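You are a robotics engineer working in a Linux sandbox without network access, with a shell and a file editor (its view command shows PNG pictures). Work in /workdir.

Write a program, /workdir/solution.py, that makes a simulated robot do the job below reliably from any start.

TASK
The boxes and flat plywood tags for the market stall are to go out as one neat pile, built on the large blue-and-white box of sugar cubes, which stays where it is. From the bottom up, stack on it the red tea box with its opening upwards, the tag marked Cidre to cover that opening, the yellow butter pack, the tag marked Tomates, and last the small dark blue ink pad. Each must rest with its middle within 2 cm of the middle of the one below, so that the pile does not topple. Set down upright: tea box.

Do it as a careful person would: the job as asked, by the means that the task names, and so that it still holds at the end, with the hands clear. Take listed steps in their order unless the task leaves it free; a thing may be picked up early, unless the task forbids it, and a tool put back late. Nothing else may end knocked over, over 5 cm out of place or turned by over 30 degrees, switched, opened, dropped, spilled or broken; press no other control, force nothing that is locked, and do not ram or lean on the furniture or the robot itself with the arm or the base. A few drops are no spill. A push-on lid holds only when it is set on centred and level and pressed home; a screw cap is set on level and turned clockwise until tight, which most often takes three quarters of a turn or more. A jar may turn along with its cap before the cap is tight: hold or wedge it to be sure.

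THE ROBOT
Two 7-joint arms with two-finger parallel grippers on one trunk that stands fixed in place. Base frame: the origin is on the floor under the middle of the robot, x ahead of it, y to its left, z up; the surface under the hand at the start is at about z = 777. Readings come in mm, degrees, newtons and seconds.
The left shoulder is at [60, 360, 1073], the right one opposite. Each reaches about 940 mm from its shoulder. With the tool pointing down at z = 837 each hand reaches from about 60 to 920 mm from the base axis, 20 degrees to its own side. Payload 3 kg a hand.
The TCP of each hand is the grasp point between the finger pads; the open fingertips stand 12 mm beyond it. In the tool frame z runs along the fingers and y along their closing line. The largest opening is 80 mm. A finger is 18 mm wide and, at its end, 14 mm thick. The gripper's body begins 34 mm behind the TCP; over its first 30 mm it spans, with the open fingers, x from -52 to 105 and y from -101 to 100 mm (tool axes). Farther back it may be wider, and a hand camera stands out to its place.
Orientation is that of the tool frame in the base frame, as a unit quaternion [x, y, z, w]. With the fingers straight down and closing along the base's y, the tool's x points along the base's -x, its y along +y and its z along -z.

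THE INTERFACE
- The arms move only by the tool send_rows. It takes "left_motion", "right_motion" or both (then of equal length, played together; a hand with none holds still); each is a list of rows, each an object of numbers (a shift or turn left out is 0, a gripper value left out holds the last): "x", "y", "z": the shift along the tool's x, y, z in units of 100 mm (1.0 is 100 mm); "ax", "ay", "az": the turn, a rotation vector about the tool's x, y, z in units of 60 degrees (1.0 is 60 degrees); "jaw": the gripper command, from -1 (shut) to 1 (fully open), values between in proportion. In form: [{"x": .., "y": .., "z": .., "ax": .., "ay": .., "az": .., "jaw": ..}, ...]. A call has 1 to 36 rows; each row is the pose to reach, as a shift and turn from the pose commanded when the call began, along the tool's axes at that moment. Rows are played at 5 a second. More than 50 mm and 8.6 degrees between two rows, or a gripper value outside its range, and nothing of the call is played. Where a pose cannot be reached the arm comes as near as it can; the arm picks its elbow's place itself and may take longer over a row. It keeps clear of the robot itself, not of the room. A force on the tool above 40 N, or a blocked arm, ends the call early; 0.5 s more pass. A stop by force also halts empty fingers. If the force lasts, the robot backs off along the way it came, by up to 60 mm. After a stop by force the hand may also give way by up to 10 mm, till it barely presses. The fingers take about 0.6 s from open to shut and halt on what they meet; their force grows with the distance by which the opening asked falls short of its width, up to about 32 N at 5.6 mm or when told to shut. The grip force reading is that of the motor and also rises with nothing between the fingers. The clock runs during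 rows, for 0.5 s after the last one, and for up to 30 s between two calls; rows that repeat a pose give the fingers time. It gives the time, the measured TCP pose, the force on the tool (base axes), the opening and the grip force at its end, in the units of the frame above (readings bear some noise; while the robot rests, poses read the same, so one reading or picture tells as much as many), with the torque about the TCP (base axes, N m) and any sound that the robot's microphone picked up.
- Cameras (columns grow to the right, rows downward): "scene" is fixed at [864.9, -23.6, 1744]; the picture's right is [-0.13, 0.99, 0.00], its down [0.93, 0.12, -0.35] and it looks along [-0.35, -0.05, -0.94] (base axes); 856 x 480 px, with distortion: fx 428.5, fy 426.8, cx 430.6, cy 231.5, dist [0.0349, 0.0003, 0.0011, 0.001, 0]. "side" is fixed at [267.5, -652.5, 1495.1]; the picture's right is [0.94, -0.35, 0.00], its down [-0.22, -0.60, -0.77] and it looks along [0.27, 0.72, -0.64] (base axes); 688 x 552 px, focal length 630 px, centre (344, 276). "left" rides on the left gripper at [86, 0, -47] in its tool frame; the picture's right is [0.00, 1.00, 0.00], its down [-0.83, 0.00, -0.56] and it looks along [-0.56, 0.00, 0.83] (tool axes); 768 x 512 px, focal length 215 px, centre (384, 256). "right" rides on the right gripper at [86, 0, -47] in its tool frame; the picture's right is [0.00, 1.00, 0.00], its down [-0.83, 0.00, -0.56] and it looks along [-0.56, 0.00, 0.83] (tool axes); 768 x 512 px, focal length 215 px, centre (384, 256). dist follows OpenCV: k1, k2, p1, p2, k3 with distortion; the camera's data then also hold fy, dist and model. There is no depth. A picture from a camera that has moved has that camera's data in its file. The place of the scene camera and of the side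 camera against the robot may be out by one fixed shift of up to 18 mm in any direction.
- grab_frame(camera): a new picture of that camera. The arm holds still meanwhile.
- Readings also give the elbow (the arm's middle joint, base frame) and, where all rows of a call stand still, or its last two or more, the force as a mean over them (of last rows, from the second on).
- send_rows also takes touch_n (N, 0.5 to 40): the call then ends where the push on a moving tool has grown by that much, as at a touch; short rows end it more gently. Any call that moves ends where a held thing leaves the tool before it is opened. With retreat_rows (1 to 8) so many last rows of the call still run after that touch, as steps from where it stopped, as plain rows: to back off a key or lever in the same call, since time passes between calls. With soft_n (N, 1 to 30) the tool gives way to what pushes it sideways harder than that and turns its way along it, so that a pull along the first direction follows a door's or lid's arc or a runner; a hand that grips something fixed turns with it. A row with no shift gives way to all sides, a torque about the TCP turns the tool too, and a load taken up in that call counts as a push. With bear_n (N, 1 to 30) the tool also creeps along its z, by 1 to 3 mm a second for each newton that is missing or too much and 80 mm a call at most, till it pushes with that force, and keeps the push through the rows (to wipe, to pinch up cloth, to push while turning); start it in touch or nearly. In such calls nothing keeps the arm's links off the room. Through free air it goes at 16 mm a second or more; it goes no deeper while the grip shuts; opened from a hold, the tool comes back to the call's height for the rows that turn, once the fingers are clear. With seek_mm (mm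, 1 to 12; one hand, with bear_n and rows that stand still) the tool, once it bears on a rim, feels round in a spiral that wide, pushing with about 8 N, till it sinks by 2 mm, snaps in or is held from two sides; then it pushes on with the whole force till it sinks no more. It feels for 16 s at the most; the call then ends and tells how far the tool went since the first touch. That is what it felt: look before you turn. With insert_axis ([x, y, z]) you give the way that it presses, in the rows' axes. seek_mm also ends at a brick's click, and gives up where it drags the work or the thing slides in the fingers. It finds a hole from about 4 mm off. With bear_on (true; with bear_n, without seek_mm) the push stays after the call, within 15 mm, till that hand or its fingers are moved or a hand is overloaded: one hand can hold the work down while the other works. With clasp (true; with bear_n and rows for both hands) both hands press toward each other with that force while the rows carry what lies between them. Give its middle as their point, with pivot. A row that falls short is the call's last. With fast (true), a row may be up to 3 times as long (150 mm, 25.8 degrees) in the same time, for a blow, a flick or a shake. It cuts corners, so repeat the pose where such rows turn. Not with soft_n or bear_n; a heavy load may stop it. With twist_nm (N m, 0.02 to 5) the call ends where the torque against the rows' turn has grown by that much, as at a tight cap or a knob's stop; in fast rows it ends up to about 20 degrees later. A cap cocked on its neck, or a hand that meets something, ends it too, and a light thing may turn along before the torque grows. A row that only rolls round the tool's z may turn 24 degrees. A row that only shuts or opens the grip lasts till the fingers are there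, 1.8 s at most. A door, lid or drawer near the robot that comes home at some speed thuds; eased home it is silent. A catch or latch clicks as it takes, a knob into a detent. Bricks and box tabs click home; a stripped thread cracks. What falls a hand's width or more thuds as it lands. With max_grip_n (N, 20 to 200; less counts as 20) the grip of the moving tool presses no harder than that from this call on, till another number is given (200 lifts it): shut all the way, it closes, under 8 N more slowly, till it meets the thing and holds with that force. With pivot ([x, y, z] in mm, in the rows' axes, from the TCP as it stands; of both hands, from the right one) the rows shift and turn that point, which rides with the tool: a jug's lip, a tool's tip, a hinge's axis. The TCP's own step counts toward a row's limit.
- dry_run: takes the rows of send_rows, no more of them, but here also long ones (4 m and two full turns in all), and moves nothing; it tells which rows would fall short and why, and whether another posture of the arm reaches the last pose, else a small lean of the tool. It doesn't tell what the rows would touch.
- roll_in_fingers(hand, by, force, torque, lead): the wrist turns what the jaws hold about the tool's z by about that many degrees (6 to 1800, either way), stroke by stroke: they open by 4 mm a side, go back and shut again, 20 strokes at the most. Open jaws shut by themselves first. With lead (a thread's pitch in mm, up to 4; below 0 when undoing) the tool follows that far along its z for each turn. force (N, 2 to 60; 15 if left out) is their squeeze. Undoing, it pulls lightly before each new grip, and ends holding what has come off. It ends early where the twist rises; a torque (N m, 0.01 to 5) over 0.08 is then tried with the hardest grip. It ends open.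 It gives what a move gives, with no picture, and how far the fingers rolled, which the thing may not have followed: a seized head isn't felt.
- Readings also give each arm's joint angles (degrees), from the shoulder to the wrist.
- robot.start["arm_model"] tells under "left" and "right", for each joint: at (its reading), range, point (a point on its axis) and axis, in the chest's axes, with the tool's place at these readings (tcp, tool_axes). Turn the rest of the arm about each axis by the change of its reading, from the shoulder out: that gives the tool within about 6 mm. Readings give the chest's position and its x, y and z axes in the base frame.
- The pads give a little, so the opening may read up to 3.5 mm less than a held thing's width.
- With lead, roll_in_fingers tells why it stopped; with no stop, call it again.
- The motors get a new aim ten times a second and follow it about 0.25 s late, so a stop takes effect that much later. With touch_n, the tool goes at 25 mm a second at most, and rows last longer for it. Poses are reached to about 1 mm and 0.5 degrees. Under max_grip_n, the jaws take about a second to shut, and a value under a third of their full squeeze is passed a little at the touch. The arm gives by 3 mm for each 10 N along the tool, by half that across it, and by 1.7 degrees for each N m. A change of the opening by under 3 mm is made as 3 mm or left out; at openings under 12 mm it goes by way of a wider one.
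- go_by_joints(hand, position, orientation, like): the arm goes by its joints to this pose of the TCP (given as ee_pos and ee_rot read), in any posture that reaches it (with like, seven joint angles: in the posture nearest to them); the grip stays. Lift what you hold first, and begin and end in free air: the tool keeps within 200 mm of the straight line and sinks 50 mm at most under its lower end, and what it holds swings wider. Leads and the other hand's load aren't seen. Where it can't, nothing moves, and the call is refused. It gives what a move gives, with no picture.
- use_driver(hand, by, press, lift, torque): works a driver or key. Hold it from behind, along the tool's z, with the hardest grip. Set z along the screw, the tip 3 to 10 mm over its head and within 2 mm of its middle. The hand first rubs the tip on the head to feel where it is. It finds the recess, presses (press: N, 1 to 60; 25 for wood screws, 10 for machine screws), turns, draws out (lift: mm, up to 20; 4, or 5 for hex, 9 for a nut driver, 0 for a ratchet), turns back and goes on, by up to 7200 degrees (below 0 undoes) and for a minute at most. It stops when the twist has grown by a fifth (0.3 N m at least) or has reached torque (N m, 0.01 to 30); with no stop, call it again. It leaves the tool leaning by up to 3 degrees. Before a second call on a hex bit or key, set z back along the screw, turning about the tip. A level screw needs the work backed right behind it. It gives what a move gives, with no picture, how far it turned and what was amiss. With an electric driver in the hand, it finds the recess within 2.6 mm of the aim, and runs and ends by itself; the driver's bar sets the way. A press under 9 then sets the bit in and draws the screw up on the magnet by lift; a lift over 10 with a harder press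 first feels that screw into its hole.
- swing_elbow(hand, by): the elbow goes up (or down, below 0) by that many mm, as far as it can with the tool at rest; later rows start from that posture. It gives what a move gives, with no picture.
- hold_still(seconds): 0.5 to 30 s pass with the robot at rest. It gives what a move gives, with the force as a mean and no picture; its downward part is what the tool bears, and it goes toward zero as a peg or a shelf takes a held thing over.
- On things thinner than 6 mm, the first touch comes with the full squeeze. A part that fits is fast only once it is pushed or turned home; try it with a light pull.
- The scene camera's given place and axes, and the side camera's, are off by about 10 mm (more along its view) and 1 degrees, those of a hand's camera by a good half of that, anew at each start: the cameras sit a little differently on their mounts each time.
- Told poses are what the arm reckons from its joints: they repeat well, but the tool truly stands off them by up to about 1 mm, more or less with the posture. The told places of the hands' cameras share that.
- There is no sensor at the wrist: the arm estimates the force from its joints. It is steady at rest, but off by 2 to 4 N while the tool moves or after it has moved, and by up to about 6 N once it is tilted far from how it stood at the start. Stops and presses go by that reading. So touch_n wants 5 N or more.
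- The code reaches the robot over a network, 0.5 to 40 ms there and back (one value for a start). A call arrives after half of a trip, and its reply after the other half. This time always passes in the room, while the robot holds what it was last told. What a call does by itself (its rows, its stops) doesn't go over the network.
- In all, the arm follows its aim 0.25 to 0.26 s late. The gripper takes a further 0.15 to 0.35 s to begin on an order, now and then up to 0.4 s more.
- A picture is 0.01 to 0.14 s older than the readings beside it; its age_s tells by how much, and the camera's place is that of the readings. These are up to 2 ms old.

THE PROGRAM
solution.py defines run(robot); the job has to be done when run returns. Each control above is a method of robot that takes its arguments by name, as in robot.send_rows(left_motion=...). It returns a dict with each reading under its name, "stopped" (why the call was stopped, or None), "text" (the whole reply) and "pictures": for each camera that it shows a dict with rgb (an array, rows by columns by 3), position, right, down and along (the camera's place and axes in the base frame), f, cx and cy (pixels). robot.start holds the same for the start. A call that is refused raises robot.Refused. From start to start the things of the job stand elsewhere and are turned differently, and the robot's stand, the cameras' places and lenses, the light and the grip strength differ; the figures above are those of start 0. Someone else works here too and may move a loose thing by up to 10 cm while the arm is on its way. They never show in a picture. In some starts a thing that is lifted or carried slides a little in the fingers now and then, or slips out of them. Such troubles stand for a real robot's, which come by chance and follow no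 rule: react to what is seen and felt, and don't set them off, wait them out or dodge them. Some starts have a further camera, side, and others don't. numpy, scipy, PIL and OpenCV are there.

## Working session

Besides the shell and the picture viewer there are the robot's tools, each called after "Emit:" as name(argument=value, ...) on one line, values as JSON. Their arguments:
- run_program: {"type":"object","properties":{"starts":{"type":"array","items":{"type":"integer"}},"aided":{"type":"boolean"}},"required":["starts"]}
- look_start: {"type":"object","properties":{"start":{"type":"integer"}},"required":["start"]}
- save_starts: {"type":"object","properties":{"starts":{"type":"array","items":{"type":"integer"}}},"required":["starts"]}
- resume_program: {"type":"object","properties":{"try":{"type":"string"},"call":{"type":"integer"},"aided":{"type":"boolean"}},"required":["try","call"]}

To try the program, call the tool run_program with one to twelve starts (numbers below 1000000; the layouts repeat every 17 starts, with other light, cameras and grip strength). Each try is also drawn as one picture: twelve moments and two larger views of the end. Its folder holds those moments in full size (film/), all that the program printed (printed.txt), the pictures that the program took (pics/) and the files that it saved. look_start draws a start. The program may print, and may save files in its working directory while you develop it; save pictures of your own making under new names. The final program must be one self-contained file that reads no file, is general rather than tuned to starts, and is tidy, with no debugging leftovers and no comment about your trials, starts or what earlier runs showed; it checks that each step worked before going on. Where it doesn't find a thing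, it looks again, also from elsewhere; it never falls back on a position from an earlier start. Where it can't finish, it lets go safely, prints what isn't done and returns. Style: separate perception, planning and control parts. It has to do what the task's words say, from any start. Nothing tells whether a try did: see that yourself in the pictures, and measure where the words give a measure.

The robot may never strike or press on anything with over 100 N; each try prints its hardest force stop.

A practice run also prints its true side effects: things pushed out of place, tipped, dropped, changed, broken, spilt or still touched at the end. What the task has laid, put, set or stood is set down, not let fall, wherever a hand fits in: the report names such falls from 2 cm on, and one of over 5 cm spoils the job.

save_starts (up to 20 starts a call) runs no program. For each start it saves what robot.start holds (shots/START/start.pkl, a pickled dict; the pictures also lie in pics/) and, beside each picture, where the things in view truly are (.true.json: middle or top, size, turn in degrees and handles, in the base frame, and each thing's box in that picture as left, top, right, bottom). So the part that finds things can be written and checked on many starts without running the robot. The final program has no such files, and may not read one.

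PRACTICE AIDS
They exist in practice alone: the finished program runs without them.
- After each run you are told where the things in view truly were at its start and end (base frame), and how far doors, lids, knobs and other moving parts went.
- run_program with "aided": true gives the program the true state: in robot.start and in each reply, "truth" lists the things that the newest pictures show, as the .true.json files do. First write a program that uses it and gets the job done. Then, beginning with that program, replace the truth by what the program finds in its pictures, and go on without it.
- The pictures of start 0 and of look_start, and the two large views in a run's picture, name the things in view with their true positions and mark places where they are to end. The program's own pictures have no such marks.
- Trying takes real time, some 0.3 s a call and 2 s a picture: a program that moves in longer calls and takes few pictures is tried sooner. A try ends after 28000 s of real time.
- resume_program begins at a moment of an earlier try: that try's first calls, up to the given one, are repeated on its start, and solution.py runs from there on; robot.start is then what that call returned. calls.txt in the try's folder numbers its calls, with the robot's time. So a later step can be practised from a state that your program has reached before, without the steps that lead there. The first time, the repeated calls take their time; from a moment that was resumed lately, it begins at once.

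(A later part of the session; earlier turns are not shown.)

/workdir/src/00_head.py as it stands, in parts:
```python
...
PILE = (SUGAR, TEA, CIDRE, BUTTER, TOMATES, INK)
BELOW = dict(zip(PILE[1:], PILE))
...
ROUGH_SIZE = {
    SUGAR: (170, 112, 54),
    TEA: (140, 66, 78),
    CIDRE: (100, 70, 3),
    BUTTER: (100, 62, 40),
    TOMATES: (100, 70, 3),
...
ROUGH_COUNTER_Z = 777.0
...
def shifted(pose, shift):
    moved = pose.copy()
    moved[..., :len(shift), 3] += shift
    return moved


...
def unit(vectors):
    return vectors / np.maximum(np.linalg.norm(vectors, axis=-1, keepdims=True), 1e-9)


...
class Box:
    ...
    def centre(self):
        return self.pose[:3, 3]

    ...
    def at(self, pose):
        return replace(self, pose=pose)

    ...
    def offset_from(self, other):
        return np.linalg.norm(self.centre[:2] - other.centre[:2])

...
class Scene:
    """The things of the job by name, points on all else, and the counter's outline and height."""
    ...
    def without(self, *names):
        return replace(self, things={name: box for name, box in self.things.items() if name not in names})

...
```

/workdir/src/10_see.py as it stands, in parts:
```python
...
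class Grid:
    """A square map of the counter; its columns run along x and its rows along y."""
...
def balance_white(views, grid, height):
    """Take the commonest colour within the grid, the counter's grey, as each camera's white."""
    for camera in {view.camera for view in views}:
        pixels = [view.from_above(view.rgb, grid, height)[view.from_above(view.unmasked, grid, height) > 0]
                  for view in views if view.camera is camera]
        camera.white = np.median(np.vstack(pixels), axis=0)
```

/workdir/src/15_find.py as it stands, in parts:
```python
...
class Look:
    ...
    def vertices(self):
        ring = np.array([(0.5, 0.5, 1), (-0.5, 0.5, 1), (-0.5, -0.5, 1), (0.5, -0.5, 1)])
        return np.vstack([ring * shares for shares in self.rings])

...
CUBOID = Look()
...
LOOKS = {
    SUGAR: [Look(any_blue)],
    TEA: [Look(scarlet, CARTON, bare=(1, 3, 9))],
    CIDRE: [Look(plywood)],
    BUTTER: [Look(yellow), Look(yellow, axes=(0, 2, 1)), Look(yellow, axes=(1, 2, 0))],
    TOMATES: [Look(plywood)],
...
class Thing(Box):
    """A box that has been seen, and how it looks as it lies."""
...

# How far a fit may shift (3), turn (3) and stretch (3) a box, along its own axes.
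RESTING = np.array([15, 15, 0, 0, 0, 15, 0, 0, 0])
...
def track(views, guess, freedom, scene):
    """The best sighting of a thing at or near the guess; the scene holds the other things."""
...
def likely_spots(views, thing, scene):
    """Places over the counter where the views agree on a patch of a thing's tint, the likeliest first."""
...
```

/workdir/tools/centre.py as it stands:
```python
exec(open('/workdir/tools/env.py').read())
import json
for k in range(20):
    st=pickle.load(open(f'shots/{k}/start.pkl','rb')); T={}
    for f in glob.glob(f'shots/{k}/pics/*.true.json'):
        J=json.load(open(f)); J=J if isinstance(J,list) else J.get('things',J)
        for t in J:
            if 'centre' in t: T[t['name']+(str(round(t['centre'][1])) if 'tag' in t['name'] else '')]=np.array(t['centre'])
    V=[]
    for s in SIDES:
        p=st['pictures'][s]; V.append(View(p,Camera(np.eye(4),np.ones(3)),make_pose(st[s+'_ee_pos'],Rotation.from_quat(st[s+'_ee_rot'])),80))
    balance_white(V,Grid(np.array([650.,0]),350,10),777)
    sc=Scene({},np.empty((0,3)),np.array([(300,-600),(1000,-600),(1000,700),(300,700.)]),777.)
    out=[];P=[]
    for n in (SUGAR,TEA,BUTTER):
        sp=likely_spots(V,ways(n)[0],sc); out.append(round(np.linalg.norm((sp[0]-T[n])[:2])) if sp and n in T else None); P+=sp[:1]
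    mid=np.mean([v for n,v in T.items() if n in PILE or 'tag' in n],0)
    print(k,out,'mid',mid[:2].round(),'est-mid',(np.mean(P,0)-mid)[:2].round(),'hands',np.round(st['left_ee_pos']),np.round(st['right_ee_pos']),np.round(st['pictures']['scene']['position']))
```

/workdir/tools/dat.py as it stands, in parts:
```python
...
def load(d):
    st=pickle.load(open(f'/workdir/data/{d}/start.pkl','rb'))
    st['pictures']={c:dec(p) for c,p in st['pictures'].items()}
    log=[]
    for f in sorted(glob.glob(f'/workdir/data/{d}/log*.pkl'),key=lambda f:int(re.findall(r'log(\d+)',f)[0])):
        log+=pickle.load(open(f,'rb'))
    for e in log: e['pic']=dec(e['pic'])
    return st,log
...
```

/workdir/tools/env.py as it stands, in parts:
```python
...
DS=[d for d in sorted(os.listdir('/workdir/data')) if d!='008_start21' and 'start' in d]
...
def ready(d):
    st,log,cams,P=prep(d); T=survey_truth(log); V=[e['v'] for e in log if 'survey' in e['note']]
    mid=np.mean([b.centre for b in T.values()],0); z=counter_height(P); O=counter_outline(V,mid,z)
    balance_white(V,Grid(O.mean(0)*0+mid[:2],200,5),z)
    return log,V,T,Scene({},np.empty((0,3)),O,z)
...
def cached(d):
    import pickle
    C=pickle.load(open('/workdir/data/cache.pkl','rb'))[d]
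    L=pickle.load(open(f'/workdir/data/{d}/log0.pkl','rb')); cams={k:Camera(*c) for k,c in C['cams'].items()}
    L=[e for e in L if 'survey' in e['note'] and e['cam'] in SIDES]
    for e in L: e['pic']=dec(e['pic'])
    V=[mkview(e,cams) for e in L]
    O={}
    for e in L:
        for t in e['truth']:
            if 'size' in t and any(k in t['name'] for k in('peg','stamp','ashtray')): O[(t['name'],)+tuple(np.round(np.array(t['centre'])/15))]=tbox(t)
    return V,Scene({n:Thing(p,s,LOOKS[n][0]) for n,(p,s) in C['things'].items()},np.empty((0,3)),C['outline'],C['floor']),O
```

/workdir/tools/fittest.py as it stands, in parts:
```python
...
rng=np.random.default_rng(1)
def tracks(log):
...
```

```bash
cd /workdir && cat >> src/15_find.py <<'E'


def rough_middle(views):
    """About where the things lie, from views that are not yet calibrated."""
    between_hands = np.mean([view.tool[:3, 3] for view in views], axis=0)
    balance_white(views, Grid(1.3 * between_hands, 300, 10), ROUGH_COUNTER_Z)
    square = between_hands[:2] + 1100 * CUBOID.vertices[:4, :2]
    anywhere = Scene({}, np.empty((0, 3)), square, ROUGH_COUNTER_Z)
    spots = [spot for name in PILE for spot in likely_spots(views, unseen(name), anywhere)[:1]]
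    spots = np.array([between_hands, *spots])[:, :2]
    distances = np.linalg.norm(spots - np.median(spots, axis=0), axis=1)
    return spots[distances <= max(550, distances.min())].mean(axis=0)
E
python3 - <<'E'
s=open('/workdir/src/15_find.py').read()
s=s.replace('''# How far a fit may shift''','''def unseen(name):
    return Thing(np.eye(4), np.array(ROUGH_SIZE[name], float), LOOKS[name][0])


# How far a fit may shift''')
open('/workdir/src/15_find.py','w').write(s)
s=open('/workdir/tools/centre.py').read()
i=s.index('    balance_white'); j=s.index('    mid=')
s=s[:i]+s[j:s.index('    print')]+"    print(k,(rough_middle(V)-mid[:2]).round(),end='; ')\n"
open('/workdir/tools/centre.py','w').write(s)
E
python3 tools/centre.py; cat tools/fittest.py tools/tracktest.py
```

```text
0 [ 6. 46.]; 1 [-1. 34.]; 2 [55. 82.]; 3 [58. 48.]; 4 [ -50. -187.]; 5 [73. 75.]; 6 [-41. -19.]; 7 [-53.  -3.]; 8 [37. 15.]; 9 [-26.  17.]; 10 [-61. -82.]; 11 [-74. -80.]; 12 [-29.  35.]; 13 [-14.  -1.]; 14 [13. 21.]; 15 [-54.  25.]; 16 [-51.  -8.]; 17 [-2. 29.]; 18 [-3. 57.]; 19 [51. 86.]; exec(open('/workdir/tools/env.py').read())
import collections
R=collections.defaultdict(list); bad=[]
rng=np.random.default_rng(1)
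def tracks(log):
    "true boxes by name for each entry"
    cur=survey_truth(log)
    for e in log:
        name=e['note'].split(':')[0]; seen=set(); tags=[t for t in e['truth'] if 'tag' in t['name']]; e['tilt']=0
        for t in e['truth']:
            n=t['name']
            if 'tag' in n:
                b=tbox(t)
                if len(tags)==2: n=TAGS[tags.index(t)]
                else:
                    still=[x for x in TAGS if np.linalg.norm(cur[x].centre-b.centre)<4]
                    n=still[0] if still else name
            if n in PILE:
                cur={**cur,n:tbox(t)}; seen.add(n)
                if n==name: e['tilt']=t['tilt']
        e['T']=cur; e['seen']=seen
def rec(key,b,t,ov,sup): R[key].append([*(lambda e:(e[0],e[1],e[2]))(localise(t.pose,b.centre)),wrap(b.yaw-t.yaw,180),b.tilt,*(b.size-t.size),ov,sup])
def stats():
    for k in sorted(R):
        a=np.array(R[k])
        print('%-24s n%3d'%(k,len(a)),'rms',' '.join('%4.1f'%x for x in np.sqrt((a[:,:5]**2).mean(0))),'| max',' '.join('%4.1f'%x for x in abs(a[:,:5]).max(0)),'| ov %.2f %.2f sup %.2f %.2f'%(a[:,8].min(),np.median(a[:,8]),a[:,9].min(),np.median(a[:,9])),*(['size',a[:,5:8].mean(0).round(1),a[:,5:8].std(0).round(1)] if 'survey' in k else []))
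if __name__=='__main__':
  for d in DS:
    log,V,T,sc=ready(d); tracks(log); S={}
    for n in PILE:
        t=T[n]; g=t.at(vary(raised(t.pose,sc.floor-T[SUGAR].bottom),rng.normal(size=9)*RESTING/7))
        cl=[Clue(v,LOOKS[n],t,[b for k,b in T.items() if k!=n]) for v in V if localise(v.pose,t.centre)[2]>100]
        b,sup=fit_edges(cl,g,UNMEASURED); S[n]=b.size; rec(n[:5].replace('tag C','tag').replace('tag T','tag')+':survey',b,t,overlap(cl,b.pose[None],b.size)[0],sup)
    for e in log[10:]:
        n,note=e['note'].split(':')
        if note in('hover','down','above','released') and n in e['seen'] and e['tilt']<3 and e['T'][n].bottom>700:
            t=e['T'][n]; fr=PINCHED if note=='above' else RESTING
            g=Box(vary(t.pose,rng.normal(size=9).clip(-1.5,1.5)*fr/5),S[n])
            cl=[Clue(e['v'],LOOKS[n],t,[b for k,b in e['T'].items() if k!=n])]
            b,sup=fit_edges(cl,g,fr); rec(n[:5].replace('tag C','tag').replace('tag T','tag')+':'+note,b,t,overlap(cl,b.pose[None],b.size)[0],sup)
            badness=pose_gap(b.pose,t.pose)[0]*(2 if n in TAGS else 1)+10*max(.6-sup,0)
            if badness>4:
                im=show(cl[0],b,t); cv2.putText(im,f'{d} {e["n"]} {note} {badness:.1f} s{sup:.2f}',(4,14),0,.5,(0,255,255)); bad.append((badness,im,show(cl[0],b,t,tint=True)))
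        e['v'].__dict__.pop('colours',None)
  stats(); bad.sort(key=lambda x:-x[0]); mont([im for x in bad[:8] for im in x[1:]],'viz/m.png',4,450)
exec(open('/workdir/tools/fittest.py').read().replace("__name__=='__main__'","0"))
R=collections.defaultdict(lambda:([],[],[],[])); bad=[]
for d in DS:
    log,V,T,sc=ready(d); tracks(log); S={}
    for n in PILE: S[n]=sight(gather_clues(V,n,T[n],replace(sc,things=T)),T[n],UNMEASURED).box.size
    for e in log[10:]:
        n,note=e['note'].split(':')
        if note in('hover','down','above','released') and n in e['seen'] and e['tilt']<3 and e['T'][n].bottom>700:
          t=e['T'][n]; fr=PINCHED if note=='above' else RESTING; key=n[:5].replace('tag C','tag').replace('tag T','tag')+':'+note
          for k,mag in enumerate((1.5,rng.uniform(10,30),rng.uniform(30,100))):
            ch=rng.normal(size=9)*fr; ch[:3]=unit(ch[:3])*mag; ch[3:6]*=min(mag/30,1)
            if note=='above': ch[2]=-abs(ch[2])
            g=Box(vary(t.pose,ch),S[n]); s2=replace(sc,things=e['T'])
            if not e['v'].shows(g.centre) or (note=='above' and k==2): continue
            s=track([e['v']],n,g,fr,s2); gap=pose_gap(s.box.pose,t.pose); ok=gap[0]<(9 if note=='above' else 6) and abs(wrap(gap[1],180))<6
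            R[key][(0 if ok else 1)+2*(k>0)].append((s.support,s.overlap,s.merit))
            badness=(1.05-s.merit if ok else s.merit-.95)+(k==0 and not ok)
            if badness>0 and (k==0 or not ok):
                c=gather_clues([e['v']],n,g,s2)[0]
                im=show(c,s.box,t); cv2.putText(im,f'{d} {e["n"]} {note} k{k} {ok} s{s.support:.2f} o{s.overlap:.2f}',(4,14),0,.5,(0,255,255)); bad.append((badness,im,show(c,s.box,t,tint=True)))
        e['v'].__dict__.pop('colours',None)
for k in sorted(R):
    g,b=R[k][0]+R[k][2],R[k][1]+R[k][3]
    print('%-16s'%k,[len(x) for x in R[k]],'good min',np.sort(np.array(g)[:,2])[:4].round(2),'bad max',np.sort(np.array(b+[(0,0,0)])[:,2])[::-1][:4].round(2))
bad.sort(key=lambda x:-x[0]); mont([im for x in bad[:8] for im in x[1:]],'viz/m.png',4,450)
```

```bash
cd /workdir && cat > tools/belowtest.py <<'E'
exec(open('/workdir/tools/fittest.py').read().replace("__name__=='__main__'","0"))
R=collections.defaultdict(list); M=collections.defaultdict(list)
C=pickle.load(open('data/cache.pkl','rb'))
for d in DS:
    log,V,T,sc=ready(d); tracks(log); S={n:s for n,(p,s) in C[d]['things'].items()}
    for e in log[10:]:
        n,note=e['note'].split(':')
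        if n not in BELOW or e['tilt']>3 or n not in e['seen']: continue
        s2=replace(sc,things={k:Thing(b.pose,S[k],LOOKS[k][0]) for k,b in e['T'].items()})
        for m in [BELOW[n]]*bool(note in('above','released') and e['T'][n].offset_from(e['T'][BELOW[n]])<20)+[n]*(note=='down'):
            t=s2.things[m]; key=f'{m[:7]} at {n[:7]}:{note}'
            s=track([e['v']],t,RESTING,s2.without(m)); R[key].append((s.support,s.overlap,s.merit,s.thing.offset_from(t)))
            g=t.at(shifted(t.pose,unit(rng.normal(size=2))*rng.uniform(25,100)))
            s=track([e['v']],g,RESTING,s2.without(m)); M[key].append((s.support,s.overlap,s.merit,s.thing.offset_from(t),s.thing.offset_from(g)))
        e['v'].__dict__.pop('colours',None)
for k in sorted(R):
    a=np.array(R[k]); m=np.array(M[k]); w=m[m[:,3]>8]; w=w if len(w) else np.zeros((1,5))
    print('%-28s n%2d sup %.2f %.2f ov %.2f %.2f merit %.2f %.2f err %.1f %.1f | moved: refound %d; else sup max %.2f ov max %.2f merit'%(k,len(a),a[:,0].min(),np.median(a[:,0]),a[:,1].min(),np.median(a[:,1]),a[:,2].min(),np.median(a[:,2]),np.median(a[:,3]),a[:,3].max(),(m[:,3]<=8).sum(),w[:,0].max(),w[:,1].max()),np.sort(w[:,2])[::-1][:3].round(2))
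E
time python3 tools/belowtest.py
```

```text
butter  at butter :down      n18 sup 0.55 0.82 ov 0.72 0.83 merit 1.19 1.39 err 0.9 1.8 | moved: refound 15; else sup max 0.15 ov max 0.58 merit [0.44 0.44 0.14]
butter  at tag Tom:above     n12 sup 0.67 1.00 ov 0.67 0.92 merit 1.21 1.61 err 1.1 2.2 | moved: refound 11; else sup max 0.00 ov max 0.00 merit [0.]
butter  at tag Tom:released  n13 sup 0.00 1.00 ov 0.00 0.69 merit 0.00 1.46 err 1.1 1.8 | moved: refound 7; else sup max 0.02 ov max 0.02 merit [0.03 0.   0.  ]
ink pad at ink pad:down      n22 sup 0.35 0.83 ov 0.01 0.79 merit 0.35 1.38 err 0.9 4.3 | moved: refound 14; else sup max 0.60 ov max 0.85 merit [1.2  0.62 0.36]
sugar b at tea box:above     n13 sup 0.63 0.86 ov 0.64 0.91 merit 1.08 1.50 err 1.4 17.9 | moved: refound 7; else sup max 0.76 ov max 0.97 merit [1.4  1.34 1.29]
sugar b at tea box:released  n14 sup 0.60 0.90 ov 0.52 0.76 merit 0.96 1.46 err 1.5 13.3 | moved: refound 9; else sup max 0.73 ov max 0.81 merit [1.3  1.27 0.55]
tag Cid at butter :above     n14 sup 0.95 1.00 ov 0.04 0.45 merit 1.03 1.29 err 1.3 2.5 | moved: refound 11; else sup max 0.03 ov max 0.15 merit [0.12 0.1  0.07]
tag Cid at butter :released  n14 sup 0.00 0.00 ov 0.00 0.00 merit 0.00 0.00 err 0.0 0.0 | moved: refound 0; else sup max 0.40 ov max 0.49 merit [0.54 0.44 0.23]
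tag Cid at tag Cid:down      n22 sup 0.50 0.98 ov 0.53 0.66 merit 0.90 1.42 err 0.9 2.0 | moved: refound 17; else sup max 0.63 ov max 0.87 merit [1.23 0.34 0.29]
tag Tom at ink pad:above     n13 sup 0.77 0.94 ov 0.42 0.55 merit 1.18 1.33 err 1.3 2.5 | moved: refound 5; else sup max 0.13 ov max 0.27 merit [0.32 0.28 0.26]
tag Tom at ink pad:released  n13 sup 0.67 0.95 ov 0.05 0.11 merit 0.84 1.04 err 1.6 70.6 | moved: refound 1; else sup max 0.13 ov max 0.28 merit [0.3  0.28 0.15]
tag Tom at tag Tom:down      n19 sup 0.82 0.99 ov 0.63 0.75 merit 1.34 1.50 err 1.1 2.9 | moved: refound 17; else sup max 0.05 ov max 0.13 merit [0.14 0.01]
tea box at tag Cid:above     n13 sup 0.90 0.97 ov 0.24 0.63 merit 1.13 1.41 err 1.7 3.2 | moved: refound 8; else sup max 0.21 ov max 0.06 merit [0.21 0.18 0.09]
tea box at tag Cid:released  n14 sup 0.90 0.97 ov 0.27 0.53 merit 1.11 1.36 err 1.5 3.1 | moved: refound 10; else sup max 0.08 ov max 0.00 merit [0.08 0.08 0.06]
tea box at tea box:down      n33 sup 0.73 0.80 ov 0.73 0.81 merit 1.28 1.37 err 0.7 3.0 | moved: refound 18; else sup max 0.71 ov max 0.96 merit [1.31 1.16 1.12]
real	0m40.135s
user	0m40.625s
sys	0m0.722s
```

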